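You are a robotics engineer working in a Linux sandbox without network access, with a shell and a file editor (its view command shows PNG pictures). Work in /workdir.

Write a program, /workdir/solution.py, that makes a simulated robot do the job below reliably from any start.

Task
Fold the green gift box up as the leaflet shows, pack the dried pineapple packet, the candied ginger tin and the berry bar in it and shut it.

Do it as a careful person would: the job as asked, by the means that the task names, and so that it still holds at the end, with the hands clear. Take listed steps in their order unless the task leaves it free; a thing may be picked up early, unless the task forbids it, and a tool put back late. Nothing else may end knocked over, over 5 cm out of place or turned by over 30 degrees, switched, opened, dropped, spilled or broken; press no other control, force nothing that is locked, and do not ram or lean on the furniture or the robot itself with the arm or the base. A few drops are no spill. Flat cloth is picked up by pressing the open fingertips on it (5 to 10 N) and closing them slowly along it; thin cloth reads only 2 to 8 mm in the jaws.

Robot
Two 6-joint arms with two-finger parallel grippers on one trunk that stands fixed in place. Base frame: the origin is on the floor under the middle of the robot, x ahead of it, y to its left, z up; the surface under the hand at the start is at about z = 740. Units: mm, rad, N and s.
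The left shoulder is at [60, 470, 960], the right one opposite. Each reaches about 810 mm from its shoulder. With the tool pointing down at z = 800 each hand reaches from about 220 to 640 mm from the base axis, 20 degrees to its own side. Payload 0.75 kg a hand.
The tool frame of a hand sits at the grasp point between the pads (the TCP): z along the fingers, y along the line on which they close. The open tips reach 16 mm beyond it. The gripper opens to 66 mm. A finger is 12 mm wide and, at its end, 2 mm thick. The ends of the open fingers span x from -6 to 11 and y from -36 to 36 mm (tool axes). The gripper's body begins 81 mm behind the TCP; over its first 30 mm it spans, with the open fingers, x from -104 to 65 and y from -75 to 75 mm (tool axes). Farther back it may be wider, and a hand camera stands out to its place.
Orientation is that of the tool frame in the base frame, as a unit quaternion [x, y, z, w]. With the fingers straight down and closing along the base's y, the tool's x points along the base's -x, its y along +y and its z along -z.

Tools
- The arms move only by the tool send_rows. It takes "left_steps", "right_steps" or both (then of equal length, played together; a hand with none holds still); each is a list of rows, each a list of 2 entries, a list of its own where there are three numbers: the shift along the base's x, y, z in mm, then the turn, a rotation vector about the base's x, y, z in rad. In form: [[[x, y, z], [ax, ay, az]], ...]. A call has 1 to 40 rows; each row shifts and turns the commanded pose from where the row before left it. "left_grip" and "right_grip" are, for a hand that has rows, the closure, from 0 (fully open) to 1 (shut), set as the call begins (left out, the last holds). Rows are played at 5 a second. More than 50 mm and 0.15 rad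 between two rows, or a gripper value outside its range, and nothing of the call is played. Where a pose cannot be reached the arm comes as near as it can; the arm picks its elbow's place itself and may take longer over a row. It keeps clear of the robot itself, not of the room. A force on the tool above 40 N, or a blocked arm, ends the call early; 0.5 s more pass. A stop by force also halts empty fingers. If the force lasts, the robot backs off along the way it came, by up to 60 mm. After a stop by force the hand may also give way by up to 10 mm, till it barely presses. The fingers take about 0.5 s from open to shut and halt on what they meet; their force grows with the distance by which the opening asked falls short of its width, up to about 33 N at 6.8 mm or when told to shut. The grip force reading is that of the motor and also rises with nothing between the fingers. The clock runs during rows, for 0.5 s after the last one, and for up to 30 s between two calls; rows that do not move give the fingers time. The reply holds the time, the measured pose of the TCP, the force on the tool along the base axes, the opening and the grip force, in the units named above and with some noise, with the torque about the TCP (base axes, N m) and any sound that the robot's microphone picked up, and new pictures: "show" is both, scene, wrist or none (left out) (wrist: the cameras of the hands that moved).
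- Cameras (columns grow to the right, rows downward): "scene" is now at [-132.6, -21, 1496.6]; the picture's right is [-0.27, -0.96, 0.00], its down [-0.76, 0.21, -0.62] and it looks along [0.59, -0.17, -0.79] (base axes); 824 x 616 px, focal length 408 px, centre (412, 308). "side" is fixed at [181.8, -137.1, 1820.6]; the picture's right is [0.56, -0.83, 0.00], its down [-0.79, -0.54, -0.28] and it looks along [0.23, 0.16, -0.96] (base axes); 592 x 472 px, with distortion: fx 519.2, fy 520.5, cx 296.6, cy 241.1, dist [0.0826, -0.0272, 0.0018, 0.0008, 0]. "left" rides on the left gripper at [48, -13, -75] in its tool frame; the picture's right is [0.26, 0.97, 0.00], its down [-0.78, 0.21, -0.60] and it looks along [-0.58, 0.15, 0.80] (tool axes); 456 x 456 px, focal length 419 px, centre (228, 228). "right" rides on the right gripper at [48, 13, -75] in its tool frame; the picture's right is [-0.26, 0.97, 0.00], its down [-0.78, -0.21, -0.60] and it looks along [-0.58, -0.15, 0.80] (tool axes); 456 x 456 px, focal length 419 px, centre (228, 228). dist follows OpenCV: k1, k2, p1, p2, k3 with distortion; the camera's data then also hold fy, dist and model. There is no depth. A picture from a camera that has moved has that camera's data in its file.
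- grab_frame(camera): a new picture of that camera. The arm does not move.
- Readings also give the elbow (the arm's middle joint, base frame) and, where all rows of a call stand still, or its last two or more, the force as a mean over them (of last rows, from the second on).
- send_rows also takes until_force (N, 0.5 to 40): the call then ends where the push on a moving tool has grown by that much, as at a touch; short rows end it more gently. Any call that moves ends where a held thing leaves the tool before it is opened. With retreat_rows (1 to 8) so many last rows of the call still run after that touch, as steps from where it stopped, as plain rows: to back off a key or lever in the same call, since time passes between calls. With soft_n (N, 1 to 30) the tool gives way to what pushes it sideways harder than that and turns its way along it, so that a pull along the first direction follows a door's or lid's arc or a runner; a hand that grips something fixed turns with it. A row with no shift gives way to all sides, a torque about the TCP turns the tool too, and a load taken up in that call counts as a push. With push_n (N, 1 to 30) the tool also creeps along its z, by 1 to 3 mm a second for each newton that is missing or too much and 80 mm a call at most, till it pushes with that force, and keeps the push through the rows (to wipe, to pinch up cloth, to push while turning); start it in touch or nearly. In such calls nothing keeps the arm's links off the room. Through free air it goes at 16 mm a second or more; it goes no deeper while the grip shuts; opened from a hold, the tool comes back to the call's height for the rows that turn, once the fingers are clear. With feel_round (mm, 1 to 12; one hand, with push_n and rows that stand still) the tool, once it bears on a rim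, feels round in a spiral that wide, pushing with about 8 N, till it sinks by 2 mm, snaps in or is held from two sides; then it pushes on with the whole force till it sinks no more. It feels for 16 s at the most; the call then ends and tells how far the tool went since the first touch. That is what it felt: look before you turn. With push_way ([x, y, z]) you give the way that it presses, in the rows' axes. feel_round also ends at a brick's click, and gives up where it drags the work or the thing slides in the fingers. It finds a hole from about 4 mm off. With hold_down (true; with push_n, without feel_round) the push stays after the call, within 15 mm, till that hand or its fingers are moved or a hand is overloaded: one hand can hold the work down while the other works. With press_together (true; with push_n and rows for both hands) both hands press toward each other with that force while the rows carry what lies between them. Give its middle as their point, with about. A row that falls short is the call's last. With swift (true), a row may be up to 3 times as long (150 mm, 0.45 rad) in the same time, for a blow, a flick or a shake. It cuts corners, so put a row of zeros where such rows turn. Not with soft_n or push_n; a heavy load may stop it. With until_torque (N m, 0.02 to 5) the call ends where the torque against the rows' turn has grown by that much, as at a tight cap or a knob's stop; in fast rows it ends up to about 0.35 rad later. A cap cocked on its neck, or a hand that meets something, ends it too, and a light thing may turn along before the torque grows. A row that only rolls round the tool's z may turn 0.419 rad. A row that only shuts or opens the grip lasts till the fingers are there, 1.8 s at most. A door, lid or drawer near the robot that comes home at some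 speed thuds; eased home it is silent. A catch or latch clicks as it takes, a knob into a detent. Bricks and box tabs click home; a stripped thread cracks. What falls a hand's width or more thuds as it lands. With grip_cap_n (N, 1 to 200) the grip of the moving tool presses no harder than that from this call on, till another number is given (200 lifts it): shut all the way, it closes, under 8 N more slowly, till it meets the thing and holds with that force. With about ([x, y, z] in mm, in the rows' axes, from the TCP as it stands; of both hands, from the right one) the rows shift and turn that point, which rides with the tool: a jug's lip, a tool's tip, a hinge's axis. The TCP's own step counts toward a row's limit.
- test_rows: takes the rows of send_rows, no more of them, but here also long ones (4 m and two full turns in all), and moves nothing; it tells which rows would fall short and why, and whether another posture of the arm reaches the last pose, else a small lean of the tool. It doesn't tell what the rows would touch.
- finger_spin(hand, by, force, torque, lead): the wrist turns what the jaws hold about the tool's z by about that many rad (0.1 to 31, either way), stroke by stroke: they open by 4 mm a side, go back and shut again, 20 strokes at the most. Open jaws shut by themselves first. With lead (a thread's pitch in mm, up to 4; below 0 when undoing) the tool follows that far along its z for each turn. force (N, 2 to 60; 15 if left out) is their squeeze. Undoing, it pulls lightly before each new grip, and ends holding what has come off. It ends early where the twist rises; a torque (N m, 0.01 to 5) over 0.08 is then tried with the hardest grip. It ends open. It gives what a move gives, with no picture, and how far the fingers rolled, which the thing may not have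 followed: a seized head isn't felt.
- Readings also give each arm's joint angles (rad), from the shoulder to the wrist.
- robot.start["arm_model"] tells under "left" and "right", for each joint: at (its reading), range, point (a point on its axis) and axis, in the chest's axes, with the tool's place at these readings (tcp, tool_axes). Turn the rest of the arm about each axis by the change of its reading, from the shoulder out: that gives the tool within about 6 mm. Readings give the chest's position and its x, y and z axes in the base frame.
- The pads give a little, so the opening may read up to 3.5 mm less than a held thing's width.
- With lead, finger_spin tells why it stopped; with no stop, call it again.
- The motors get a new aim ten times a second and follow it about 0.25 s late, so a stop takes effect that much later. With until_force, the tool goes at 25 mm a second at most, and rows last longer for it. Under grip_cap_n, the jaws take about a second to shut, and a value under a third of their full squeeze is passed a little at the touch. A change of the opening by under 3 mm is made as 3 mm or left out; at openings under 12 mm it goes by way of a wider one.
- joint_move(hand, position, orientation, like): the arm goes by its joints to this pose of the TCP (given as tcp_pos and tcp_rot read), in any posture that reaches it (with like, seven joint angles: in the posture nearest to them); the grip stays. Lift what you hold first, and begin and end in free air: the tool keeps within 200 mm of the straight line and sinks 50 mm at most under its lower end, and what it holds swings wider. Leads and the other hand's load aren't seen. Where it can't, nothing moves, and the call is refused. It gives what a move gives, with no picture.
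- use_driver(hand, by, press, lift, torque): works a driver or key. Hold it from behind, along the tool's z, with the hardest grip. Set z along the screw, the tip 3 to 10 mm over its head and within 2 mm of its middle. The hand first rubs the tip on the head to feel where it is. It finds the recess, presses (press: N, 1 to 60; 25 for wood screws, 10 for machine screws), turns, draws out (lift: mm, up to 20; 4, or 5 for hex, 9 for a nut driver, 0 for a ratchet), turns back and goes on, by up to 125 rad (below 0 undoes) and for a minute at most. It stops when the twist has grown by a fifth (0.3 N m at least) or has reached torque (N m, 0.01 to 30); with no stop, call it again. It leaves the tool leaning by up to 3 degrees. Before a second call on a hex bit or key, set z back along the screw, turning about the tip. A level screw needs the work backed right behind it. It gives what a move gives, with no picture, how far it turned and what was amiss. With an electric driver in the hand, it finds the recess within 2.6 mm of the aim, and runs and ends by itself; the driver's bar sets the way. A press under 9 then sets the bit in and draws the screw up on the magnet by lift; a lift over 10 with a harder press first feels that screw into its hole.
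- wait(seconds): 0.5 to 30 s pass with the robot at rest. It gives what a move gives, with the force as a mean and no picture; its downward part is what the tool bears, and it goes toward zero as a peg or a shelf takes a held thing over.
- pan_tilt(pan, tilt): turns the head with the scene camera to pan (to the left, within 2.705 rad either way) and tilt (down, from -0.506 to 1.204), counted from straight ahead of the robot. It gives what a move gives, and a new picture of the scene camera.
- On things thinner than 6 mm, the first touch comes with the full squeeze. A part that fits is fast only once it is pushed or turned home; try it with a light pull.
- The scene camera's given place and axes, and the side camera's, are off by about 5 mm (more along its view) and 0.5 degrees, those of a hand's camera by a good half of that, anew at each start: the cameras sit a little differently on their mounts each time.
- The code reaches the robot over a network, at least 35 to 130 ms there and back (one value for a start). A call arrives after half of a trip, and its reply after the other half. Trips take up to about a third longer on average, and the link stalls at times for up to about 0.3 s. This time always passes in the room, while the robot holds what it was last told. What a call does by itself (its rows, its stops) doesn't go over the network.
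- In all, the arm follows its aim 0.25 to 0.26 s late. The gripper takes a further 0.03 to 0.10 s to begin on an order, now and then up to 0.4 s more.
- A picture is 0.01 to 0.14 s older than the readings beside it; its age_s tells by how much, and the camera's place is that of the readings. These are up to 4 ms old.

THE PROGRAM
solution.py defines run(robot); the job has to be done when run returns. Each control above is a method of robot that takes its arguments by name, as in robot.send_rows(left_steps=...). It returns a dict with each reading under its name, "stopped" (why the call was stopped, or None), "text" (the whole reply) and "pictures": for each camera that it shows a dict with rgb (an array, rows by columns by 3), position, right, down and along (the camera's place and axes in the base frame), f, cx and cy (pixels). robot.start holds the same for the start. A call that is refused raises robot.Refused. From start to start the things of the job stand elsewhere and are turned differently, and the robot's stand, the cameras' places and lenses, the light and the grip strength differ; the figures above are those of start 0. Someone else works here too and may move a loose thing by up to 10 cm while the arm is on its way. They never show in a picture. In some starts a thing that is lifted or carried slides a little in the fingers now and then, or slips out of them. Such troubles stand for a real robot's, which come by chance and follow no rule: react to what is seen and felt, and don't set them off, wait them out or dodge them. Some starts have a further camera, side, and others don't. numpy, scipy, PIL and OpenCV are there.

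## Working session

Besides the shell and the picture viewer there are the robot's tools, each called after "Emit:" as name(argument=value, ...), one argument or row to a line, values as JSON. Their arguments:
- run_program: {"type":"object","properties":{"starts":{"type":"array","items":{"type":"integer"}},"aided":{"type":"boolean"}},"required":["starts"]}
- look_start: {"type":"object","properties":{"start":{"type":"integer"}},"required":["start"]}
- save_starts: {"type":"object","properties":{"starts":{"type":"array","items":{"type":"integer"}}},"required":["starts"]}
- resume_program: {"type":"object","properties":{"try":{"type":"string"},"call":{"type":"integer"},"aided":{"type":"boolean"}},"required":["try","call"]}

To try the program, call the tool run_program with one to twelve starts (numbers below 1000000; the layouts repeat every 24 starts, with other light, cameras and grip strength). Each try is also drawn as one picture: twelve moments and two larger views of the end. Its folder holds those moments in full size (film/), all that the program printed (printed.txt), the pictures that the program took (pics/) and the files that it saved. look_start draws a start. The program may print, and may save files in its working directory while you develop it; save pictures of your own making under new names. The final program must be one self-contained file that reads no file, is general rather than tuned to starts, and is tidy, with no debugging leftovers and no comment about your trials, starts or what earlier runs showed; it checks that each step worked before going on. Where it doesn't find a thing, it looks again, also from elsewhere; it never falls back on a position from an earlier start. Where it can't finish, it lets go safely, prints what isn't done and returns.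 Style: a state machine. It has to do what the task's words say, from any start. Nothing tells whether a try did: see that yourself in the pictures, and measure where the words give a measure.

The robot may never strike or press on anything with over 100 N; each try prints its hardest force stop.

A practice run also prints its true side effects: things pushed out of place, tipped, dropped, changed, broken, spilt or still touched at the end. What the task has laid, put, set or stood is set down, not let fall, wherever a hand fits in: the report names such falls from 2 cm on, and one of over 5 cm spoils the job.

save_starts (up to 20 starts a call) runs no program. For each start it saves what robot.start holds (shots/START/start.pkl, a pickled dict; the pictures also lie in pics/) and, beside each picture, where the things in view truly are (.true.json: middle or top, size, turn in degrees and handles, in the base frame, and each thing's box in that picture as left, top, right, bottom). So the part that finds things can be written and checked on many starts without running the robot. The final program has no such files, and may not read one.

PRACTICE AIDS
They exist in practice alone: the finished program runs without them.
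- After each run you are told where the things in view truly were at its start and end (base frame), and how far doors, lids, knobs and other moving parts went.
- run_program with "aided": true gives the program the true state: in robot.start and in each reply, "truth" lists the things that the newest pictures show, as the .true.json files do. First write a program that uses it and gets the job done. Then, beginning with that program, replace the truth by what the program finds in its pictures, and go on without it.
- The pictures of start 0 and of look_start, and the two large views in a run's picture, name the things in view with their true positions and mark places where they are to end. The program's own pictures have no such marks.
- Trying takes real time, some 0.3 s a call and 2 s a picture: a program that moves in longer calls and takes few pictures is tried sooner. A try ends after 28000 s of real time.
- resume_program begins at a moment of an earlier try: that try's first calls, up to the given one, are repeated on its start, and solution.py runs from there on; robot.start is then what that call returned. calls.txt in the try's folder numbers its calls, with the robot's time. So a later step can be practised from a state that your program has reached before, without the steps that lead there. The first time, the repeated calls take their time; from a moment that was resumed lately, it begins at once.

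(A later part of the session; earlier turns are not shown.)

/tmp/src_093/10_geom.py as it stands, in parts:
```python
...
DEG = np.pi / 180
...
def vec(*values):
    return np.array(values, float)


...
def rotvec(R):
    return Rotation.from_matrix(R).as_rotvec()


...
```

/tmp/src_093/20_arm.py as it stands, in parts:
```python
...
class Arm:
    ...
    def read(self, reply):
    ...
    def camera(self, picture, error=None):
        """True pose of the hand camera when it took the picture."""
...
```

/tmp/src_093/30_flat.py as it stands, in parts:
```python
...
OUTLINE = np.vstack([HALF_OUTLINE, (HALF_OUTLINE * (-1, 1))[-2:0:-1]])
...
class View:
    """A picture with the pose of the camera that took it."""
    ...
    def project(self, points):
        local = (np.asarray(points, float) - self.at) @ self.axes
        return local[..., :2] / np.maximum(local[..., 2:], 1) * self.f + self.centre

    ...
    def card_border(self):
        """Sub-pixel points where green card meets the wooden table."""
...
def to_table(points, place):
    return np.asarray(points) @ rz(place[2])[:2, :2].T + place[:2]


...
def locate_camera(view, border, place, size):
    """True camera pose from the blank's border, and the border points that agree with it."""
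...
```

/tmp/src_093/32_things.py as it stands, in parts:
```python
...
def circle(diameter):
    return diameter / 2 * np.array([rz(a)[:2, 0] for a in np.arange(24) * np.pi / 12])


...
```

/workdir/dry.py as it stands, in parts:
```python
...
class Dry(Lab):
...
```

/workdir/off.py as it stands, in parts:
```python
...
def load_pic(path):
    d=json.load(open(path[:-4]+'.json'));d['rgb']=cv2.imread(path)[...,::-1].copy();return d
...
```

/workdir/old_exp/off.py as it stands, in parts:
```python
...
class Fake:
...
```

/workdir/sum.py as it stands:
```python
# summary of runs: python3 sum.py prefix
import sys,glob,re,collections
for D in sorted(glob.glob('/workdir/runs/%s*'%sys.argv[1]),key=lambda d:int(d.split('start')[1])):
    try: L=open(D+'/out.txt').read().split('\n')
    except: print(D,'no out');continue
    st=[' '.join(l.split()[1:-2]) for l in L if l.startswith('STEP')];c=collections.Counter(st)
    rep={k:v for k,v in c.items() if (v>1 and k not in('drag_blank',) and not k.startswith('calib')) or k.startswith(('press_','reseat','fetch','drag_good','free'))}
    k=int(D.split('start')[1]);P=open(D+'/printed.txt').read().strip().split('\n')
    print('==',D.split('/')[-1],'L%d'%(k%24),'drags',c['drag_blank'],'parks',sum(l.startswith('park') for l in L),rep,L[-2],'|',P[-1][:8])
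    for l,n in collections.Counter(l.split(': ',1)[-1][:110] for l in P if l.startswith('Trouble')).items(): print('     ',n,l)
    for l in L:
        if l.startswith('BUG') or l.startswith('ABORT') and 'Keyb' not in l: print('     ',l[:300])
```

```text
truly, at the start (base frame, mm): green gift box middle [463.0, -220.0, 741.0], turned 156.0 degrees; dried pineapple packet middle [432.0, -48.0, 753.0], turned 87.0 degrees; green gift box inside top [461.0, -223.0, 742.0], turned 156.0 degrees; candied ginger tin middle [415.0, 159.0, 753.0], turned -85.0 degrees; berry bar middle [603.0, 177.0, 750.0], turned 98.0 degrees; green gift box back wall middle [432.0, -289.0, 741.0], turned to -0.0 degrees (shut 90.0, open 0.0); green gift box lid middle [402.0, -358.0, 741.0], turned to -0.0 degrees (shut 90.0, open 0.0); green gift box left back ear middle [529.0, -330.0, 741.0], turned to 0.0 degrees (shut 90.0, open 0.0); green gift box right back ear middle [336.0, -245.0, 741.0], turned to 0.0 degrees (shut 90.0, open 0.0); green gift box left outer wall middle [564.0, -264.0, 741.0], turned to -0.0 degrees (shut 90.0, open 0.0); green gift box left lid wing middle [489.0, -398.0, 741.0], turned to 0.0 degrees (shut 90.0, open 0.0); green gift box right outer wall middle [361.0, -175.0, 741.0], turned to -0.0 degrees (shut 90.0, open 0.0); green gift box front wall middle [493.0, -150.0, 741.0], turned to 0.0 degrees (shut 90.0, open 0.0); green gift box left wall top middle [589.0, -275.0, 741.0], turned to -0.0 degrees (shut 90.0, open 0.0); green gift box right lid wing middle [314.0, -321.0, 741.0], turned to 0.0 degrees (shut 90.0, open 0.0); filler cap middle [380.0, 240.0, 749.0], turned -90.0 degrees
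truly, at the end (base frame, mm): green gift box middle [373.0, 34.0, 741.0], turned -90.0 degrees; dried pineapple packet middle [375.0, 24.0, 760.0], turned -99.0 degrees; candied ginger tin middle [374.0, -12.0, 755.0], turned 125.0 degrees; berry bar middle [373.0, 70.0, 752.0], turned 89.0 degrees; level float middle [375.0, 315.0, 781.0], turned -90.0 degrees; filler cap middle [380.0, 240.0, 749.0], turned -90.0 degrees; green gift box left wall top middle [374.0, 118.0, 791.0], turned to 93.5 degrees (shut 90.0, open 0.0); chard marker middle [465.0, 275.0, 775.0], turned -90.0 degrees; green gift box left front ear middle [344.0, 118.0, 765.0], turned to 89.4 degrees (shut 90.0, open 0.0); green gift box left outer wall middle [374.0, 120.0, 766.0], turned to 89.5 degrees (shut 90.0, open 0.0); green gift box left lid wing middle [373.0, 112.0, 771.0], turned to 88.8 degrees (shut 90.0, open 0.0); green gift box left inner wall middle [374.0, 115.0, 766.0], turned to 85.7 degrees (shut 90.0, open 0.0); green gift box left back ear middle [402.0, 117.0, 764.0], turned to 89.4 degrees (shut 90.0, open 0.0); kale marker middle [515.0, 275.0, 775.0], turned -90.0 degrees; green gift box lid middle [374.0, 34.0, 789.0], turned to 91.5 degrees (shut 90.0, open 0.0); green gift box front wall middle [322.0, 34.0, 766.0], turned to 89.3 degrees (shut 90.0, open 0.0)
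truly, parts that move: green gift box back wall turns from 90 (shut) to 0 (open) degrees: -0 at the start, -3.2 to 145.3 on the way, 90.9 at the end; green gift box lid turns from 90 (shut) to 0 (open) degrees: -0 at the start, -85.4 to 91.5 on the way, 91.5 at the end; green gift box left back ear turns from 90 (shut) to 0 (open) degrees: 0 at the start, -17.2 to 152.2 on the way, 89.4 at the end; green gift box right back ear turns from 90 (shut) to 0 (open) degrees: 0 at the start, -17.2 to 152.9 on the way, 89.4 at the end; green gift box left outer wall turns from 90 (shut) to 0 (open) degrees: -0 at the start, -0.3 to 90.5 on the way, 89.5 at the end; green gift box left lid wing turns from 90 (shut) to 0 (open) degrees: 0 at the start, -1.6 to 146.5 on the way, 88.8 at the end; green gift box right outer wall turns from 90 (shut) to 0 (open) degrees: -0 at the start, -1.2 to 90.5 on the way, 89.5 at the end; green gift box front wall turns from 90 (shut) to 0 (open) degrees: 0 at the start, 0 to 150.3 on the way, 89.3 at the end
Trouble while trying to fill: the berry bar is not where it was
Done: the box is folded, packed and shut

start 115: the program ran to its end; ended at 1652 s after 686 calls; force stops 0; side effects: none; picture: runs/094_start115/film.png
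truly, at the start (base frame, mm): green gift box middle [348.0, -102.0, 741.0], turned -65.0 degrees; dried pineapple packet middle [547.0, 116.0, 753.0], turned 40.0 degrees; green gift box inside top [352.0, -100.0, 742.0], turned -65.0 degrees; candied ginger tin middle [386.0, 311.0, 753.0], turned -148.0 degrees; berry bar middle [488.0, 211.0, 750.0], turned 47.0 degrees; green gift box left outer wall middle [301.0, -1.0, 741.0], turned to -0.0 degrees (shut 90.0, open 0.0); green gift box back wall middle [417.0, -70.0, 741.0], turned to -0.0 degrees (shut 90.0, open 0.0); green gift box left back ear middle [371.0, 25.0, 741.0], turned to 0.0 degrees (shut 90.0, open 0.0); green gift box left wall top middle [290.0, 24.0, 741.0], turned to -0.0 degrees (shut 90.0, open 0.0); green gift box front wall middle [280.0, -134.0, 741.0], turned to 0.0 degrees (shut 90.0, open 0.0); green gift box left front ear middle [236.0, -38.0, 741.0], turned to -0.0 degrees (shut 90.0, open 0.0); green gift box left inner wall middle [279.0, 48.0, 741.0], turned to -0.0 degrees (shut 90.0, open 0.0); green gift box lid middle [485.0, -38.0, 741.0], turned to -0.0 degrees (shut 90.0, open 0.0); green gift box left lid wing middle [446.0, 49.0, 741.0], turned to 0.0 degrees (shut 90.0, open 0.0); green gift box right outer wall middle [395.0, -202.0, 741.0], turned to -0.0 degrees (shut 90.0, open 0.0); green gift box right back ear middle [460.0, -166.0, 741.0], turned to 0.0 degrees (shut 90.0, open 0.0)
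truly, at the end (base frame, mm): green gift box middle [358.0, 30.0, 741.0], turned -90.0 degrees; dried pineapple packet middle [361.0, 26.0, 755.0], turned 91.0 degrees; green gift box inside top [362.0, 30.0, 742.0], turned -90.0 degrees; candied ginger tin middle [360.0, -19.0, 755.0], turned 122.0 degrees; berry bar middle [359.0, 72.0, 752.0], turned -90.0 degrees; green gift box left wall top middle [357.0, 113.0, 791.0], turned to 91.3 degrees (shut 90.0, open 0.0); vent cap middle [420.0, -375.0, 750.0], turned -90.0 degrees; chard marker middle [365.0, 425.0, 775.0], turned -90.0 degrees; filler cap middle [280.0, 390.0, 749.0], turned -90.0 degrees; green gift box left outer wall middle [357.0, 116.0, 766.0], turned to 89.5 degrees (shut 90.0, open 0.0); green gift box left front ear middle [328.0, 113.0, 765.0], turned to 89.4 degrees (shut 90.0, open 0.0); green gift box left lid wing middle [356.0, 108.0, 771.0], turned to 88.8 degrees (shut 90.0, open 0.0); kale marker middle [415.0, 425.0, 775.0], turned -90.0 degrees; green gift box left inner wall middle [357.0, 111.0, 767.0], turned to 87.9 degrees (shut 90.0, open 0.0); lamp post middle [531.0, 398.0, 835.0], turned -90.0 degrees; green gift box left back ear middle [386.0, 113.0, 764.0], turned to 89.4 degrees (shut 90.0, open 0.0)
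truly, parts that move: green gift box left outer wall turns from 90 (shut) to 0 (open) degrees: -0 at the start, -1.6 to 90.3 on the way, 89.5 at the end; green gift box back wall turns from 90 (shut) to 0 (open) degrees: -0 at the start, -3.3 to 145.7 on the way, 90.9 at the end; green gift box left back ear turns from 90 (shut) to 0 (open) degrees: 0 at the start, -18.5 to 152.6 on the way, 89.4 at the end; green gift box left wall top turns from 90 (shut) to 0 (open) degrees: -0 at the start, -0.9 to 100.6 on the way, 91.3 at the end; green gift box front wall turns from 90 (shut) to 0 (open) degrees: 0 at the start, 0 to 149.3 on the way, 89.4 at the end; green gift box left front ear turns from 90 (shut) to 0 (open) degrees: -0 at the start, -18.5 to 151.4 on the way, 89.4 at the end; green gift box left inner wall turns from 90 (shut) to 0 (open) degrees: -0 at the start, -0 to 103.5 on the way, 87.9 at the end; green gift box lid turns from 90 (shut) to 0 (open) degrees: -0 at the start, -85.7 to 91.5 on the way, 91.5 at the end
Trouble while trying to align: a move fell short: stopped in row 5 (left hand): the held thing left the tool; the commanded pose is now the measured one
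Done: the box is folded, packed and shut

start 117: the program ran to its end; ended at 1763 s after 725 calls; force stops 0; side effects: none; picture: runs/094_start117/film.png
truly, at the start (base frame, mm): green gift box middle [399.0, 27.0, 741.0], turned -124.0 degrees; dried pineapple packet middle [285.0, 315.0, 753.0], turned 16.0 degrees; green gift box inside top [403.0, 25.0, 742.0], turned -124.0 degrees; candied ginger tin middle [396.0, 267.0, 753.0], turned -160.0 degrees; berry bar middle [530.0, 200.0, 751.0], turned 179.0 degrees; green gift box right front ear middle [279.0, -19.0, 741.0], turned to -0.0 degrees (shut 90.0, open 0.0); green gift box right outer wall middle [338.0, -65.0, 741.0], turned to -0.0 degrees (shut 90.0, open 0.0); green gift box right wall top middle [323.0, -88.0, 741.0], turned to -0.0 degrees (shut 90.0, open 0.0); green gift box front wall middle [336.0, 69.0, 741.0], turned to -0.0 degrees (shut 90.0, open 0.0); green gift box right inner wall middle [308.0, -110.0, 741.0], turned to -0.0 degrees (shut 90.0, open 0.0); green gift box right back ear middle [403.0, -102.0, 741.0], turned to 0.0 degrees (shut 90.0, open 0.0); green gift box back wall middle [463.0, -15.0, 741.0], turned to -0.0 degrees (shut 90.0, open 0.0); green gift box left front ear middle [396.0, 156.0, 741.0], turned to -0.0 degrees (shut 90.0, open 0.0); green gift box left outer wall middle [461.0, 119.0, 741.0], turned to -0.0 degrees (shut 90.0, open 0.0); lamp post middle [531.0, 398.0, 835.0], turned -90.0 degrees; green gift box right lid wing middle [473.0, -137.0, 741.0], turned to 0.0 degrees (shut 90.0, open 0.0)
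truly, at the end (base frame, mm): green gift box middle [361.0, 32.0, 741.0], turned -90.0 degrees; dried pineapple packet middle [362.0, 25.0, 760.0], turned 129.0 degrees; candied ginger tin middle [363.0, -12.0, 764.0], turned -176.0 degrees; berry bar middle [364.0, 71.0, 752.0], turned -88.0 degrees; green gift box left wall top middle [361.0, 116.0, 791.0], turned to 92.0 degrees (shut 90.0, open 0.0); chard marker middle [365.0, 425.0, 775.0], turned -90.0 degrees; filler cap middle [280.0, 390.0, 749.0], turned -90.0 degrees; vent cap middle [420.0, -375.0, 750.0], turned -90.0 degrees; green gift box left front ear middle [332.0, 116.0, 765.0], turned to 89.4 degrees (shut 90.0, open 0.0); green gift box left outer wall middle [361.0, 118.0, 766.0], turned to 89.5 degrees (shut 90.0, open 0.0); green gift box left lid wing middle [360.0, 110.0, 771.0], turned to 88.8 degrees (shut 90.0, open 0.0); green gift box left inner wall middle [361.0, 113.0, 767.0], turned to 87.2 degrees (shut 90.0, open 0.0); kale marker middle [415.0, 425.0, 775.0], turned -90.0 degrees; green gift box left back ear middle [390.0, 116.0, 764.0], turned to 89.4 degrees (shut 90.0, open 0.0); lamp post middle [531.0, 398.0, 835.0], turned -90.0 degrees; basil marker middle [465.0, 425.0, 775.0], turned -90.0 degrees
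truly, parts that move: green gift box right front ear turns from 90 (shut) to 0 (open) degrees: -0 at the start, -23.3 to 151.6 on the way, 89.4 at the end; green gift box right outer wall turns from 90 (shut) to 0 (open) degrees: -0 at the start, -0.6 to 90.6 on the way, 89.5 at the end; green gift box right wall top turns from 90 (shut) to 0 (open) degrees: -0 at the start, -0.4 to 103.2 on the way, 95.8 at the end; green gift box front wall turns from 90 (shut) to 0 (open) degrees: -0 at the start, -0 to 151.1 on the way, 89.3 at the end; green gift box right inner wall turns from 90 (shut) to 0 (open) degrees: -0 at the start, -0.1 to 97.1 on the way, 83.4 at the end; green gift box right back ear turns from 90 (shut) to 0 (open) degrees: 0 at the start, -1 to 153 on the way, 89.5 at the end; green gift box back wall turns from 90 (shut) to 0 (open) degrees: -0 at the start, -3.3 to 137.7 on the way, 91.2 at the end; green gift box left front ear turns from 90 (shut) to 0 (open) degrees: -0 at the start, -23.3 to 151.4 on the way, 89.4 at the end
Done: the box is folded, packed and shut

start 119: the program ran to its end; ended at 1929 s after 815 calls; force stops 1, the hardest at 40 N; side effects: none; picture: runs/094_start119/film.png
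truly, at the start (base frame, mm): green gift box middle [491.0, -249.0, 741.0], turned -110.0 degrees; dried pineapple packet middle [401.0, 39.0, 753.0], turned -80.0 degrees; green gift box inside top [495.0, -250.0, 742.0], turned -110.0 degrees; candied ginger tin middle [615.0, 87.0, 753.0], turned -91.0 degrees; berry bar middle [494.0, 113.0, 750.0], turned -130.0 degrees; filler cap middle [380.0, 190.0, 749.0], turned -90.0 degrees; chard marker middle [465.0, 225.0, 775.0], turned -90.0 degrees; level float middle [375.0, 265.0, 781.0], turned -90.0 degrees; kale marker middle [515.0, 225.0, 775.0], turned -90.0 degrees; green gift box front wall middle [420.0, -223.0, 741.0], turned to 0.0 degrees (shut 90.0, open 0.0); green gift box right front ear middle [385.0, -323.0, 741.0], turned to -0.0 degrees (shut 90.0, open 0.0); green gift box right outer wall middle [453.0, -353.0, 741.0], turned to -0.0 degrees (shut 90.0, open 0.0); green gift box right wall top middle [444.0, -379.0, 741.0], turned to -0.0 degrees (shut 90.0, open 0.0); basil marker middle [565.0, 225.0, 775.0], turned -90.0 degrees; green gift box left front ear middle [456.0, -124.0, 741.0], turned to -0.0 degrees (shut 90.0, open 0.0); green gift box right inner wall middle [435.0, -404.0, 741.0], turned to -0.0 degrees (shut 90.0, open 0.0)
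truly, at the end (base frame, mm): green gift box middle [367.0, 40.0, 741.0], turned -94.0 degrees; dried pineapple packet middle [354.0, 37.0, 755.0], turned -95.0 degrees; green gift box inside top [371.0, 40.0, 742.0], turned -94.0 degrees; candied ginger tin middle [336.0, -4.0, 755.0], turned 69.0 degrees; berry bar middle [358.0, 71.0, 752.0], turned -97.0 degrees; level float middle [375.0, 265.0, 781.0], turned -90.0 degrees; green gift box left wall top middle [372.0, 124.0, 791.0], turned to 89.9 degrees (shut 90.0, open 0.0); green gift box left lid wing middle [368.0, 118.0, 786.0], turned to 88.3 degrees (shut 90.0, open 0.0); filler cap middle [381.0, 197.0, 749.0], turned -85.0 degrees; green gift box left front ear middle [343.0, 126.0, 765.0], turned to 89.4 degrees (shut 90.0, open 0.0); chard marker middle [465.0, 225.0, 775.0], turned -90.0 degrees; green gift box left outer wall middle [372.0, 126.0, 766.0], turned to 89.4 degrees (shut 90.0, open 0.0); green gift box left inner wall middle [372.0, 121.0, 767.0], turned to 89.3 degrees (shut 90.0, open 0.0); green gift box left back ear middle [401.0, 122.0, 764.0], turned to 89.4 degrees (shut 90.0, open 0.0); green gift box tuck flap middle [320.0, 43.0, 794.0], turned to 99.4 degrees (shut 90.0, open 0.0); green gift box lid middle [370.0, 40.0, 803.0], turned to 75.7 degrees (shut 90.0, open 0.0)
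truly, parts that move: green gift box front wall turns from 90 (shut) to 0 (open) degrees: 0 at the start, 0 to 148.1 on the way, 89.4 at the end; green gift box right front ear turns from 90 (shut) to 0 (open) degrees: -0 at the start, -14.7 to 151.4 on the way, 89.4 at the end; green gift box right outer wall turns from 90 (shut) to 0 (open) degrees: -0 at the start, -2.9 to 90.5 on the way, 89.5 at the end; green gift box right wall top turns from 90 (shut) to 0 (open) degrees: -0 at the start, -0.5 to 103.4 on the way, 96.1 at the end; green gift box left front ear turns from 90 (shut) to 0 (open) degrees: -0 at the start, -14.7 to 152.2 on the way, 89.4 at the end; green gift box right inner wall turns from 90 (shut) to 0 (open) degrees: -0 at the start, -0 to 95.9 on the way, 83 at the end; green gift box back wall turns from 90 (shut) to 0 (open) degrees: -0 at the start, -0.8 to 141.8 on the way, 90 at the end; green gift box left wall top turns from 90 (shut) to 0 (open) degrees: -0 at the start, -0.6 to 100.8 on the way, 89.9 at the end
Trouble while trying to fold the lid's flaps and shut the box: a move fell short: stopped in row 4 (right hand): the force on the tool passed its limit at 40 N (the readings are from after the stop); the commanded pose is now the measured one
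Trouble while trying to fold the lid's flaps and shut the box: the left hand is held up
Trouble while trying to fold the lid's flaps and shut the box: the box is out of reach
```

```bash
cd /workdir; python3 sum.py 094 | cut -c1-260; grep -h "TIPPING\|cannot tip" runs/094*/out.txt | sort | uniq -c
```

```text
== 094_start104 L8 drags 4 parks 1 {'scoop_wing': 2} END calls 708 real 1234 cpu 143 MB 260 | Done: th
== 094_start105 L9 drags 3 parks 0 {'scoop_wing': 2, 'pack berry bar': 2, 'free_hands': 1} END calls 701 real 1295 cpu 151 MB 233 | Done: th
      1 a move fell short: stopped in row 5 (left hand): the held thing left the tool; the commanded pose is now the m
== 094_start106 L10 drags 1 parks 3 {'scoop_wing': 2, 'shift_by_wall fill': 3, 'pack ginger tin': 9, 'free_hands': 8} END calls 590 real 1146 cpu 165 MB 241 | Trouble 
      1 the left hand finds no free way to [514. 185. 795.]
      1 the left hand finds no free way to [514. 186. 795.]
== 094_start107 L11 drags 0 parks 0 {'free_hands': 8} END calls 477 real 845 cpu 81 MB 225 | Trouble 
      1 the right arm's pictures do not agree
== 094_start108 L12 drags 2 parks 0 {'scoop_wing': 2} END calls 668 real 1180 cpu 135 MB 234 | Done: th
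== 094_start109 L13 drags 2 parks 1 {'scoop_wing': 2, 'pack berry bar': 2, 'fetch berry bar': 1} END calls 712 real 1236 cpu 152 MB 236 | Done: th
== 094_start110 L14 drags 5 parks 1 {'crease_side right': 3, 'free_hands': 1} END calls 750 real 1282 cpu 153 MB 268 | Done: th
      1 a move fell short: stopped in row 5 (left hand): the held thing left the tool; the commanded pose is now the m
== 094_start113 L17 drags 3 parks 2 {} END calls 704 real 1261 cpu 144 MB 239 | Done: th
== 094_start114 L18 drags 5 parks 2 {'scoop_wing': 2, 'pack berry bar': 2, 'free_hands': 1} END calls 742 real 1329 cpu 153 MB 259 | Done: th
      1 the berry bar is not where it was
== 094_start115 L19 drags 2 parks 0 {'free_hands': 1, 'scoop_wing': 2} END calls 686 real 1201 cpu 141 MB 233 | Done: th
      1 a move fell short: stopped in row 5 (left hand): the held thing left the tool; the commanded pose is now the m
== 094_start117 L21 drags 3 parks 1 {'scoop_wing': 2} END calls 725 real 1305 cpu 148 MB 249 | Done: th
== 094_start119 L23 drags 4 parks 2 {'scoop_wing': 2, 'shift_by_wall lid': 10, 'shut_lid': 2, 'free_hands': 8} END calls 815 real 1387 cpu 170 MB 247 | Trouble 
      1 a move fell short: stopped in row 4 (right hand): the force on the tool passed its limit at 40 N (the readings
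      1 the left hand is held up
      1 the box is out of reach
      9 TIPPING berry bar
      8 TIPPING ginger tin
     10 TIPPING pineapple packet
      8 cannot tip berry bar
      6 cannot tip ginger tin
      5 cannot tip pineapple packet
```

```bash
cd /workdir; head -40 runs/094_start107/out.txt | cut -c1-260; sed -n 225,271p src/30_flat.py
```

```text
blank [ 384.71 -116.03] -118.9 gauge [-0.29 -1.03] 0.1
STEP calibrate_arm left call 5
blank [ 384.67 -116.01] -118.9 gauge [-0.33 -1.01] 0.1
calib left 8 0.29 0.98 0.37 [ 0.47 -0.05  0.07 -0.77  0.43 -0.55  0.33  0.15 -0.01 -0.55  0.57 -0.79 -0.56  0.15  0.21  0.41 -0.08]
STEP calibrate_arm right call 17
blank [ 384.67 -116.02] -118.9 gauge [-0.33 -1.02] 0.1
blank [ 384.68 -116.01] -118.9 gauge [-0.32 -1.01] 0.1
blank [ 384.67 -116.02] -118.9 gauge [-0.33 -1.02] 0.1
FAILED the right arm's pictures do not agree ['calibrate_arm']
STEP free_hands call 53
blank [ 384.72 -116.01] -118.9 gauge [-0.28 -1.01] 0.1
STEP calibrate_arm left call 58
blank [ 384.72 -116.03] -118.9 gauge [-0.28 -1.03] 0.1
calib left 8 0.23 0.98 0.35 [ 0.44 -0.09  0.08 -0.77  0.4  -0.63  0.36  0.18  0.24 -0.33  0.52 -0.78 -0.49  0.11  0.23  0.26 -0.03]
STEP calibrate_arm right call 70
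blank [ 384.68 -116.02] -118.9 gauge [-0.32 -1.02] 0.1
blank [ 384.66 -116.03] -118.9 gauge [-0.34 -1.03] 0.1
blank [ 384.68 -116.03] -118.9 gauge [-0.32 -1.03] 0.1
FAILED the right arm's pictures do not agree ['calibrate_arm']
STEP free_hands call 106
blank [ 384.7 -116. ] -118.9 gauge [-0.3 -1. ] 0.1
STEP calibrate_arm left call 111
blank [ 384.69 -115.99] -118.9 gauge [-0.31 -0.99] 0.1
calib left 8 0.29 0.98 0.38 [ 0.49 -0.11  0.04 -0.77  0.42 -0.52  0.24  0.16  0.16 -0.37  0.62 -0.83 -0.57  0.22  0.23  0.41 -0.15]
STEP calibrate_arm right call 123
blank [ 384.72 -116.02] -118.9 gauge [-0.28 -1.02] 0.1
blank [ 384.71 -116.01] -118.9 gauge [-0.29 -1.01] 0.1
blank [ 384.71 -116.  ] -118.9 gauge [-0.29 -1.  ] 0.1
FAILED the right arm's pictures do not agree ['calibrate_arm']
STEP free_hands call 159
blank [ 384.7  -116.02] -118.9 gauge [-0.3  -1.02] 0.1
STEP calibrate_arm left call 164
blank [ 384.7  -116.01] -118.9 gauge [-0.3  -1.01] 0.1
calib left 8 0.3 0.99 0.34 [ 0.45 -0.26  0.17 -0.78  0.42 -0.56  0.38  0.17 -0.16 -0.2   0.56 -0.8  -0.55  0.19  0.24  0.38 -0.13]
STEP calibrate_arm right call 176
blank [ 384.67 -116.05] -118.9 gauge [-0.33 -1.05] 0.1
blank [ 384.68 -116.03] -118.9 gauge [-0.32 -1.03] 0.1
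blank [ 384.68 -115.98] -118.9 gauge [-0.32 -0.98] 0.1
FAILED the right arm's pictures do not agree ['calibrate_arm']
STEP free_hands call 212
    return np.concatenate(misses)


def information(arm, q, target):
    """How much a picture of the card round the target, taken at q, tells about the arm's errors."""
    corners = target + 70 * np.array([(1, 1, 0), (-1, 1, 0), (1, -1, 0), (-1, -1, 0)])

    def seen(error):
        (p, R), (at, axes) = arm.pose(q, error), arm.camera_in_tool(error)
        local = (corners - p - R @ at) @ R @ axes
        return 400 * (local[:, :2] / local[:, 2:]).ravel()

    slopes = np.array([seen(arm.error + 0.01 * step) for step in np.diag(arm.ERROR_SIZE)]) - seen(arm.error)
    return slopes @ slopes.T / 0.01 ** 2


def calibrate(arm, pictures, place):
    """Fit an arm's errors to pictures of the flat blank and of its own fingers. Tells whether they agree."""
    views = [View(picture, arm.camera(picture)) for picture in pictures]
    fingers = finger_points(arm, views, arm.gap)
    shots = []
    for view in views:
        border = view.card_border()
        border = border[::max(1, len(border) // 250)]
        if len(border) < 80:
            continue
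        pose, good = locate_camera(view, border, place, np.r_[[12] * 3, [4 * DEG] * 3])
        if good.mean() > 0.7:
            border = border[good][::2]
            near = RIM_TREE.query(to_local(view.on_level(border, TABLE + CARD, pose)[0], place))[1]
            shots.append((view, border, near))
    if len(shots) < 5:
        return False

    def misses(x):
        error, out = x * arm.ERROR_SIZE, []
        for view, border, near in shots:
            points, depth = view.on_level(border, TABLE + CARD, arm.camera(view.picture, error))
            out.append(((to_local(points, place) - RIM[near]) * RIM_NORMALS[near]).sum(1) * view.f / depth)
        return np.r_[np.concatenate(out), finger_misses(arm, error, fingers, views[0], arm.gap), x]

    x = least_squares(misses, arm.error / arm.ERROR_SIZE, loss="soft_l1", f_scale=3, max_nfev=12).x
    fit = least_squares(misses, x, loss="cauchy", max_nfev=12)
    arm.error = fit.x * arm.ERROR_SIZE
    trace("calib", arm.name, len(shots), np.median(abs(fit.fun)), np.mean(abs(fit.fun) < 1.5), np.median(abs(finger_misses(arm, arm.error, fingers, views[0], arm.gap))), fit.x)
    return np.mean(abs(fit.fun) < 1.5) > 0.85
```

```bash
cd /workdir; grep -n "" runs/094_start119/out.txt | sed -n '/STEP shift_by_wall fill/,$p' | grep -v agreement | cut -c1-250 | head -75
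```

```text
132:STEP shift_by_wall fill call 495
133:  take right 5.6
135:LOOK [401.  -0.] -150 F=88 B=88 Lid=-79 lFE=90 lBE=90 lO=87 lT=90 lI=90 rFE=90 rBE=90 rW=52 rO=89 rT=90 rI=90 
136:STEP pack pineapple packet call 512
137:  good pineapple packet [337.5 238.7] 180 true [337.84 239.22 753.     0.     0.  ]
138:  before pick pineapple packet left 0.75 [0.8  1.2  0.03] [ 0.  0. 16.] [-0.41  0.   -0.91]
139:  in hand pineapple packet 0.72 [-0.55  1.04  0.24] 35.2
141:LOOK [401.  -0.] -150 F=88 B=88 Lid=-79 lFE=90 lBE=90 lO=87 lT=90 lI=90 rFE=90 rBE=90 rW=52 rO=89 rT=90 rI=90 
142:  packed pineapple packet 0.81 [2.85 0.25] 180
143:STEP pack ginger tin call 534
144:  good ginger tin [621.4  85.8] 0 true [620.84  83.22 753.   -91.     0.  ]
145:  before pick ginger tin left 0.78 [ 0.  -0.8  0. ] [ 0.  0. 15.] [ 0.41  0.   -0.91]
146:  in hand ginger tin 0.61 [-0.95 -0.6  -0.42] 43.2
148:LOOK [400.  -0.] -150 F=89 B=88 Lid=-79 lFE=90 lBE=90 lO=87 lT=90 lI=90 rFE=90 rBE=90 rW=53 rO=89 rT=90 rI=90  pin:[   4.   -1.  755. -150.    0.]
149:  packed pineapple packet 0.79 [ 2.65 -0.1 ] 180
150:  packed ginger tin 0.69 [44.98  3.36] 150
151:STEP pack berry bar call 559
152:  good berry bar [431.8 291.8] 118 true [431.84 291.22 750.   120.     0.  ]
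153:  before pick berry bar left 0.64 [1.2 2.  0. ] [ 0.  0. 11.] [ 0.  0. -1.]
154:  in hand berry bar 0.74 [-0.4  0.7 -0. ] 29.6
156:LOOK [400.   1.] -150 F=88 B=88 Lid=-79 lFE=90 lBE=90 lO=86 lT=90 lI=90 rFE=90 rBE=90 rW=53 rO=89 rT=90 rI=90  pin:[   5.   -1.  755. -150.    0.] gin:[ 46.   3. 755. -16.   0.]
157:  packed pineapple packet 0.82 [ 3.35 -0.5 ] 180
158:  packed berry bar 0.79 [-44.46   2.38] 2
159:  packed ginger tin 0.68 [44.98  3.36] 150
161:LOOK [400.   1.] -150 F=89 B=88 Lid=-79 lFE=90 lBE=90 lO=87 lT=90 lI=90 rFE=90 rBE=90 rW=53 rO=89 rT=90 rI=90  pin:[   5.   -1.  755. -150.    0.] gin:[ 46.   3. 755. -16.   0.] ber:[ -43.    2.  752. -150.    0.]
162:STEP shift_by_wall lid call 584
163:  take right 5.6
165:LOOK [375.  25.] -90 F=92 B=87 Lid=-78 lFE=90 lBE=90 lO=90 lT=90 lI=90 rFE=90 rBE=90 rW=53 rO=89 rT=90 rI=90  pin:[  5.  -0. 755. -90.   0.] gin:[ 47.   3. 755.  46.   0.] ber:[-43.   2. 752. -89.   0.]
166:STEP raise_lid call 604
167:  take left 5.6
169:LOOK [376.  26.] -90 F=92 B=88 Lid=-13 lFE=90 lBE=90 lO=91 lT=90 lI=90 rFE=90 rBE=90 rW=50 rO=89 rT=90 rI=90  pin:[  5.  -1. 755. -90.   0.] gin:[ 48.   3. 755.  45.   0.] ber:[-42.   2. 752. -90.   0.]
170:STEP fold_wing right call 623
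171:  pinch right right wing (np.float64(15.367999492496812), (107.5, 170, (np.float64(-0.08715574274765814), np.float64(-0.9961946980917455)), 0, 1))
172:  take left 5.6
173:  take right 0.8
175:LOOK [377.  27.] -91 F=92 B=88 Lid=-13 Tk=-8 lFE=90 lBE=90 lO=91 lT=90 lI=90 rFE=90 rBE=90 rW=84 rO=89 rT=90 rI=90  pin:[  5.  -1. 755. -92.   0.] gin:[ 49.   3. 755.  45.   0.] ber:[-40.   2. 752. -90.   0.]
176:STEP fold_wing left call 654
177:  pinch left left wing (np.float64(19.64778596428515), (-107.5, 170, (np.float64(6.123233995736766e-17), np.float64(-1.0)), 0, -1))
178:  take right 5.6
179:  take left 0.8
181:LOOK [375.  26.] -90 F=92 B=87 Lid=-12 Tk=-10 lFE=90 lBE=90 lW=85 lO=91 lT=90 lI=90 rFE=90 rBE=90 rW=85 rO=88 rT=90 rI=90  pin:[  5.  -0. 755. -92.   0.] gin:[ 47.   4. 755.  45.   0.] ber:[-41.   2. 752. -90.   0.]
182:STEP fold_tuck call 683
183:  pinch left tuck (np.float64(10.904512391543477), (-42, 245, (0.3, -1), 18, -1))
184:  take right 5.6
185:  take left 0.8
187:LOOK [376.  27.] -90 F=92 B=87 Lid=-17 Tk=71 lFE=90 lBE=90 lW=86 lO=91 lT=90 lI=90 rFE=90 rBE=90 rW=85 rO=89 rT=90 rI=90  pin:[  5.  -1. 755. -92.   0.] gin:[ 47.   3. 755.  46.   0.] ber:[-41.   2. 752. -89.   0.]
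188:STEP shut_lid call 712
190:LOOK [396.  38.] -92 F=92 B=90 Lid=30 Tk=65 lFE=90 lBE=90 lW=86 lO=91 lT=90 lI=90 rFE=90 rBE=90 rW=87 rO=89 rT=90 rI=90  pin:[  6.  -1. 755. -95.   0.] gin:[ 50.   4. 755.  43.   0.] ber:[-39.   2. 752. -92.   0.]
191:STEP shift_by_wall lid call 748
192:   TEXT 755 stopped in row 4 (right hand): the force on the tool passed its limit at 40 N (the readings are from after the stop); the commanded pose is now the measured one
193:FAILED a move fell short: stopped in row 4 (right hand): the force on the tool passed its limit at 40 N (the readings are from after the stop); the commanded pose is now the measured one ['shift_by_wall', 'hold_wall', 'take', 'grip', 'send']
194:STEP free_hands call 757
196:LOOK [399.  36.] -106 F=89 B=90 Lid=22 Tk=74 lFE=90 lBE=90 lW=85 lO=91 lT=90 lI=90 rFE=90 rBE=90 rW=84 rO=88 rT=90 rI=90  pin:[   5.  -13.  755. -108.    0.] gin:[ 52. -28. 755.  39.   0.] ber:[ -34.  -13.  752. -106.    0.]
197:STEP shift_by_wall lid call 765
198:  take right 5.6
200:LOOK [372.  25.] -95 F=90 B=89 Lid=20 Tk=70 lFE=90 lBE=90 lW=86 lO=91 lT=90 lI=90 rFE=90 rBE=90 rW=86 rO=89 rT=90 rI=90  pin:[  4. -13. 755. -96.   0.] gin:[ 45. -29. 755.  69.   0.] ber:[-32. -12. 752. -98.   0.]
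201:STEP shut_lid call 784
202:FAILED the left hand is held up ['shut_lid', 'track']
203:STEP free_hands call 804
205:LOOK [373.  37.] -94 F=89 B=89 Lid=76 Tk=104 lFE=90 lBE=90 lW=88 lO=90 lT=90 lI=90 rFE=90 rBE=90 rW=90 rO=89 rT=90 rI=90  pin:[  4. -13. 755. -95.   0.] gin:[ 46. -28. 755.  69.   0.] ber:[-30. -11. 752. -97.   0.]
206:STEP shift_by_wall lid call 815
207:FAILED the box is out of reach ['shift_by_wall']
208:STEP free_hands call 815
209:STEP shift_by_wall lid call 815
210:FAILED the box is out of reach ['shift_by_wall']
211:STEP free_hands call 815
212:STEP shift_by_wall lid call 815
213:FAILED the box is out of reach ['shift_by_wall']
214:STEP free_hands call 815
215:STEP shift_by_wall lid call 815
216:FAILED the box is out of reach ['shift_by_wall']
217:STEP free_hands call 815
218:STEP shift_by_wall lid call 815
219:FAILED the box is out of reach ['shift_by_wall']
220:STEP free_hands call 815
```

```bash
cd /workdir; ls runs/094_start107/pics | head -60 | tr '\n' ' '; sed -n 1,224p src/30_flat.py
```

```text
000_left.json 000_left.png 000_right.json 000_right.png 000_scene.json 000_scene.png 000_side.json 000_side.png 006_scene.json 006_scene.png 007_left.json 007_left.png 009_left.json 009_left.png 011_left.json 011_left.png 012_left.json 012_left.png 014_scene.json 014_scene.png 015_left.json 015_left.png 016_left.json 016_left.png 018_left.json 018_left.png 019_scene.json 019_scene.png 020_left.json 020_left.png 023_scene.json 023_scene.png 024_right.json 024_right.png 026_right.json 026_right.png 027_right.json 027_right.png 029_right.json 029_right.png 030_scene.json 030_scene.png 031_right.json 031_right.png 032_right.json 032_right.png 034_right.json 034_right.png 035_scene.json 035_scene.png 036_right.json 036_right.png 040_scene.json 040_scene.png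 041_right.json 041_right.png 043_right.json 043_right.png 044_right.json 044_right.png 
# ---------------------------------------------------------------- the flat blank

CARD = 1.5
# Right half of the blank's outline. Box frame: origin under the middle of the floor, y toward the lid.
HALF_OUTLINE = np.array([
    (0, -90.2), (3.9, -91.1), (5.9, -92), (9.3, -95.4), (11.2, -101), (83.5, -101), (84.8, -99.5), (105.4, -98),
    (130.3, -83.6), (130.2, -57.4), (125.1, -52), (135.4, -51.9), (136.7, -48.9), (189, -45.8), (189, 45.8),
    (136.7, 48.9), (135.4, 51.9), (125.1, 52), (130.2, 57.4), (130.2, 83.5), (105.4, 97.9), (84.8, 99.5),
    (77.1, 101.8), (90.6, 107.1), (100.6, 115.8), (111.2, 130.4), (119.2, 145.2), (119.2, 181.2), (78.5, 195.5),
    (77.1, 199.9), (73.4, 201.1), (73.2, 224.3), (71.4, 231.8), (66.9, 238.4), (60.6, 242.9), (52.9, 245), (0, 245)])
OUTLINE = np.vstack([HALF_OUTLINE, (HALF_OUTLINE * (-1, 1))[-2:0:-1]])


def along_polygon(corners, step):
    """Evenly spread points on a counter-clockwise polygon, and the outward normals there."""
    points, normals = [], []
    for a, b in zip(corners, np.roll(corners, -1, axis=0)):
        n = max(1, int(np.linalg.norm(b - a) / step))
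        points.append(a + np.outer((np.arange(n) + 0.5) / n, b - a))
        normals.append(np.tile(unit((b[1] - a[1], a[0] - b[0])), (n, 1)))
    return np.vstack(points), np.vstack(normals)


RIM, RIM_NORMALS = along_polygon(OUTLINE, 0.5)
RIM_TREE = cKDTree(RIM)


class View:
    """A picture with the pose of the camera that took it."""

    def __init__(self, picture, pose=None):
        self.picture = picture
        self.at, self.axes = pose or picture_pose(picture)
        self.f, self.centre = picture["f"], vec(picture["cx"], picture["cy"]) - 0.5
        self.image = cv2.GaussianBlur(picture["rgb"].astype(np.float32), (0, 0), 0.8)
        red, green = self.image[..., 0], self.image[..., 1]
        self.greenness = (green - red) / (green + red + 20)

    def project(self, points):
        local = (np.asarray(points, float) - self.at) @ self.axes
        return local[..., :2] / np.maximum(local[..., 2:], 1) * self.f + self.centre

    def rays(self, pixels):
        return np.column_stack([(pixels - self.centre) / self.f, np.ones(len(pixels))])

    def on_level(self, pixels, z, pose=None):
        """Where the pixels' rays meet the level z, and their depths there."""
        at, axes = pose or (self.at, self.axes)
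        rays = self.rays(pixels) @ axes.T
        depth = (z - at[2]) / np.minimum(rays[:, 2], -1e-3)
        return at[:2] + rays[:, :2] * depth[:, None], depth

    def from_above(self, image, corner, size, scale, z):
        """The image on the level z, as a map whose rows run along y and whose columns run along x."""
        x, y = np.meshgrid(corner[0] + scale * np.arange(size[0]), corner[1] + scale * np.arange(size[1]))
        pixels = self.project(np.dstack([x, y, np.full(x.shape, z)])).astype(np.float32)
        return cv2.remap(image, pixels[..., 0], pixels[..., 1], cv2.INTER_LINEAR)

    def card_mask(self):
        mask = (self.greenness > 0.08) & (self.image[..., 1] > 1.12 * self.image[..., 2])
        return cv2.morphologyEx(mask.astype(np.uint8), cv2.MORPH_OPEN, np.ones((3, 3)))

    def wood_mask(self):
        mask = (self.greenness < -0.04) & (self.image[..., 0] > 1.3 * self.image[..., 2]) & (self.image[..., 0] > 55)
        return cv2.morphologyEx(mask.astype(np.uint8), cv2.MORPH_OPEN, np.ones((3, 3)))

    def bare_mask(self, blank):
        """Pixels that show the bare table or the flat blank on it."""
        warmth, wood = np.log((self.image[..., 0] + 20) / (self.image[..., 2] + 20)), self.wood_mask() > 0
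        bare = np.zeros(wood.shape, np.uint8)
        if wood.mean() > 0.1:
            bare = wood & (abs(warmth - np.percentile(warmth[wood], 75)) < 0.25)
            bare &= abs(self.greenness - np.percentile(self.greenness[wood], 35)) < 0.09
            bare = cv2.erode(np.uint8(bare) * 255, np.ones((3, 3)))
        rim = np.column_stack([to_table((RIM + 10 * RIM_NORMALS)[::8], blank), np.full(len(RIM[::8]), TABLE)])
        return cv2.fillConvexPoly(bare, cv2.convexHull(np.int32(self.project(rim))), 255)

    def card_border(self):
        """Sub-pixel points where green card meets the wooden table."""
        contours = [c[:, 0] for c in cv2.findContours(self.card_mask(), cv2.RETR_EXTERNAL, cv2.CHAIN_APPROX_NONE)[0]
                    if len(c) > 60]
        if not contours:
            return np.zeros((0, 2))
        u, v = np.vstack(contours).T
        height, width = self.greenness.shape
        keep = cv2.dilate(self.wood_mask(), np.ones((9, 9)))[v, u] > 0
        keep &= (u > 3) & (v > 3) & (u < width - 4) & (v < height - 4)
        u, v = u[keep], v[keep]
        normals = -np.column_stack([cv2.Sobel(self.greenness, -1, 1, 0, ksize=5)[v, u],
                                    cv2.Sobel(self.greenness, -1, 0, 1, ksize=5)[v, u]])
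        normals /= np.linalg.norm(normals, axis=1, keepdims=True) + 1e-9
        pixels, shifts = np.column_stack([u, v]), np.arange(-4, 4.01, 0.25)
        profile = sample(self.image[..., 1] - self.image[..., 0], pixels[:, None] + normals[:, None] * shifts[:, None])
        profile, good = profile - (profile[:, :1] + profile[:, -1:]) / 2, (profile[:, 0] > 5) & (profile[:, -1] < -5)
        k, i = np.argmax(profile < 0, axis=1).clip(1), np.arange(len(pixels))
        shift = shifts[k - 1] + 0.25 * profile[i, k - 1] / (profile[i, k - 1] - profile[i, k] + 1e-9)
        return (pixels + normals * shift.clip(-4, 4)[:, None])[good]


def sample(image, pixels):
    return map_coordinates(image, [pixels[..., 1], pixels[..., 0]], order=1, mode="nearest")


def to_local(points, place):
    """Table points in the frame that a place (x, y, yaw) sets."""
    return (points - place[:2]) @ rz(place[2])[:2, :2]


def to_table(points, place):
    return np.asarray(points) @ rz(place[2])[:2, :2].T + place[:2]


def outside(outline, points):
    """How far points lie outside a convex counter-clockwise outline, by its nearest side; negative inside."""
    sides = np.roll(outline, -1, axis=0) - outline
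    normals = sides[:, ::-1] * (1, -1) / np.linalg.norm(sides, axis=1, keepdims=True)
    return (points @ normals.T - (outline * normals).sum(1)).max(-1)


def fit_outline(seen, start, prior, scales):
    """Match border points to the blank's outline. seen(x) gives them in the box frame, with their pixel weights."""
    x = np.array(start, float)
    for scale in scales:
        near = RIM_TREE.query(seen(x)[0])[1]

        def misses(y):
            points, weight = seen(y)
            return np.r_[((points - RIM[near]) * RIM_NORMALS[near]).sum(1) * weight, prior(y) * min(scale, 1)]

        x = least_squares(misses, x, loss="cauchy", f_scale=scale, max_nfev=6, x_scale="jac").x
    points, weight = seen(x)
    return x, RIM_TREE.query(points)[0] * weight


def find_blank(view):
    """Place (x, y, yaw) of the flat blank in a scene picture, or None."""
    corner, size, scale = vec(0, -750), (200, 310), 4.0
    card, wood = (view.from_above(mask.astype(np.float32), corner, size, scale, TABLE)
                  for mask in (view.card_mask(), view.wood_mask()))
    evidence, best = cv2.copyMakeBorder(card - wood, 70, 70, 70, 70, cv2.BORDER_CONSTANT), (0, None)
    for yaw in np.arange(0, 360, 3) * DEG:
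        shape = np.zeros((141, 141), np.float32)
        cv2.fillPoly(shape, [np.int32(np.round(to_table(OUTLINE, vec(0, 0, yaw)) / scale + 70))], 1)
        _, score, _, where = cv2.minMaxLoc(cv2.matchTemplate(evidence, shape / shape.sum(), cv2.TM_CCORR))
        if score > best[0]:
            best = score, np.r_[corner + scale * np.array(where), yaw]
    if best[0] < 0.55:
        return None
    points, depth = view.on_level(view.card_border(), TABLE + CARD)
    near = RIM_TREE.query(to_local(points, best[1]))[0] < 20
    if near.sum() < 150:
        return None
    place, misses = fit_outline(lambda x: (to_local(points[near], x), view.f / depth[near]), best[1],
                                lambda x: x[:0], (4, 3, 2, 1, 1))
    return np.r_[place[:2], wrap(place[2])] if np.mean(misses < 2.5) > 0.7 else None


def shifted(pose, x):
    """A camera pose moved by x[:3] and turned by x[3:]."""
    return pose[0] + x[:3], rot(x[3:]) @ pose[1]


def locate_camera(view, border, place, size):
    """True camera pose from the blank's border, and the border points that agree with it."""
    def seen(x):
        points, depth = view.on_level(border, TABLE + CARD, shifted((view.at, view.axes), x))
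        return to_local(points, place), view.f / depth.clip(100)

    x, misses = fit_outline(seen, np.zeros(6), lambda x: x / size, (50, 30, 20, 15, 10, 7, 5, 3, 2, 1, 1))
    return shifted((view.at, view.axes), x), misses < 1.5


def finger_edges(arm, image, gap):
    """Points on the fingers' silhouettes in a brightness image: for each, its finger, its edge and its pixel."""
    f, centre = image["f"], vec(image["cx"], image["cy"]) - 0.5
    at, axes = arm.camera_in_tool()
    found = []
    for side in (-1, 1):
        local = (finger_corners(gap, side) - at) @ axes
        pixels = local[:, :2] / local[:, 2:] * f + centre
        hull = ConvexHull(pixels).vertices
        for a, b in zip(hull, np.roll(hull, -1)):
            length = np.linalg.norm(pixels[b] - pixels[a])
            if min(a, b) > 3 or length < 20:
                continue
            way = (pixels[b] - pixels[a]) / length
            normal = vec(way[1], -way[0])
            along = np.arange(7, length - 7, 2.0) if max(a, b) < 4 else np.arange(12, 130, 4.0)
            line = pixels[a] + np.outer(along, way) if a < 4 else pixels[b] - np.outer(along, way)
            line = line[(line.min(1) > 12) & (line.max(1) < 2 * centre[0] - 12)]
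            found.append((side, a, b, line, normal))
    return found


def finger_points(arm, views, gap):
    """Silhouette points of the open fingers, from pictures with changing backgrounds."""
    brightness = np.mean([view.image[..., 1] for view in views], axis=0)
    change = cv2.GaussianBlur(np.log(brightness + 10), (0, 0), 0.5)
    found = []
    edges = finger_edges(arm, views[0].picture, gap)
    for side in (-1, 1):
        own = [edge for edge in edges if edge[0] == side]
        line = np.vstack([edge[3] for edge in own])
        normal = np.vstack([np.tile(edge[4], (len(edge[3]), 1)) for edge in own])
        grid = np.mgrid[-30:31, -30:31].reshape(2, -1).T[:, None]
        step = sample(change, line + 3 * normal + grid) - sample(change, line - 3 * normal + grid)
        offset = grid[np.argmax(np.minimum(step, 0.5).mean(1))]
        shifts = np.arange(-6, 6.01, 0.25)
        for _, a, b, line, normal in own:
            slope = np.gradient(sample(brightness, (line + offset)[:, None] + np.outer(shifts, normal)), axis=1)
            weight = np.maximum(slope - 0.5 * slope.max(1, keepdims=True), 0) + 1e-9
            found.append((side, a, b, line + offset + np.outer(weight @ shifts / weight.sum(1), normal)))
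    return found


def finger_misses(arm, error, points, view, gap):
    at, axes = arm.camera_in_tool(error)
    misses = []
    for side, a, b, pixels in points:
        local = (finger_corners(gap, side)[[a, b]] - at) @ axes
        ends = local[:, :2] / local[:, 2:] * view.f + view.centre
        way = unit(ends[1] - ends[0])
        misses.append((pixels - ends[0]) @ vec(way[1], -way[0]))
```

```bash
cd /workdir; cat > /tmp/k1.py <<'E'
exec(open('/workdir/off.py').read())
D='/workdir/runs/094_start107/pics/'
s=Dry(Fake());arm=s.arms[RIGHT];place=vec(384.67,-116.02,-118.9*DEG)
ims=[]
for k in (24,26,27,29,31,32,34,36):
    p=load_pic(D+'%03d_right.png'%k);v=View(p,arm.camera(p));b=v.card_border();n=len(b);b=b[::max(1,len(b)//250)]
    im=cv2.convertScaleAbs(p['rgb'][...,::-1],alpha=1.3).copy()
    if len(b)>=20:
        pose,good=locate_camera(v,b,place,np.r_[[12]*3,[4*DEG]*3]);print(k,n,good.mean().round(2),(pose[0]-v.at).round(),(rotvec(pose[1]@v.axes.T)/DEG).round(1))
        for q,g in zip(b,good): cv2.circle(im,np.int32(q),1,(0,255,0) if g else (0,0,255),-1)
    else: print(k,n)
    cv2.polylines(im,[np.int32(v.project(np.column_stack([to_table(OUTLINE,place),np.full(len(OUTLINE),741.5)])))],True,(255,255,0))
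    ims.append(cv2.resize(im,(340,340),interpolation=cv2.INTER_AREA))
cv2.imwrite('/tmp/k1.png',np.vstack([np.hstack(ims[:4]),np.hstack(ims[4:])]))
E
python3 /tmp/k1.py
```

```text
24 0
26 0
27 0
29 0
31 0
32 0
34 95 0.58 [319. 267.  20.] [  7.9  32.4 -12.3]
36 0
```

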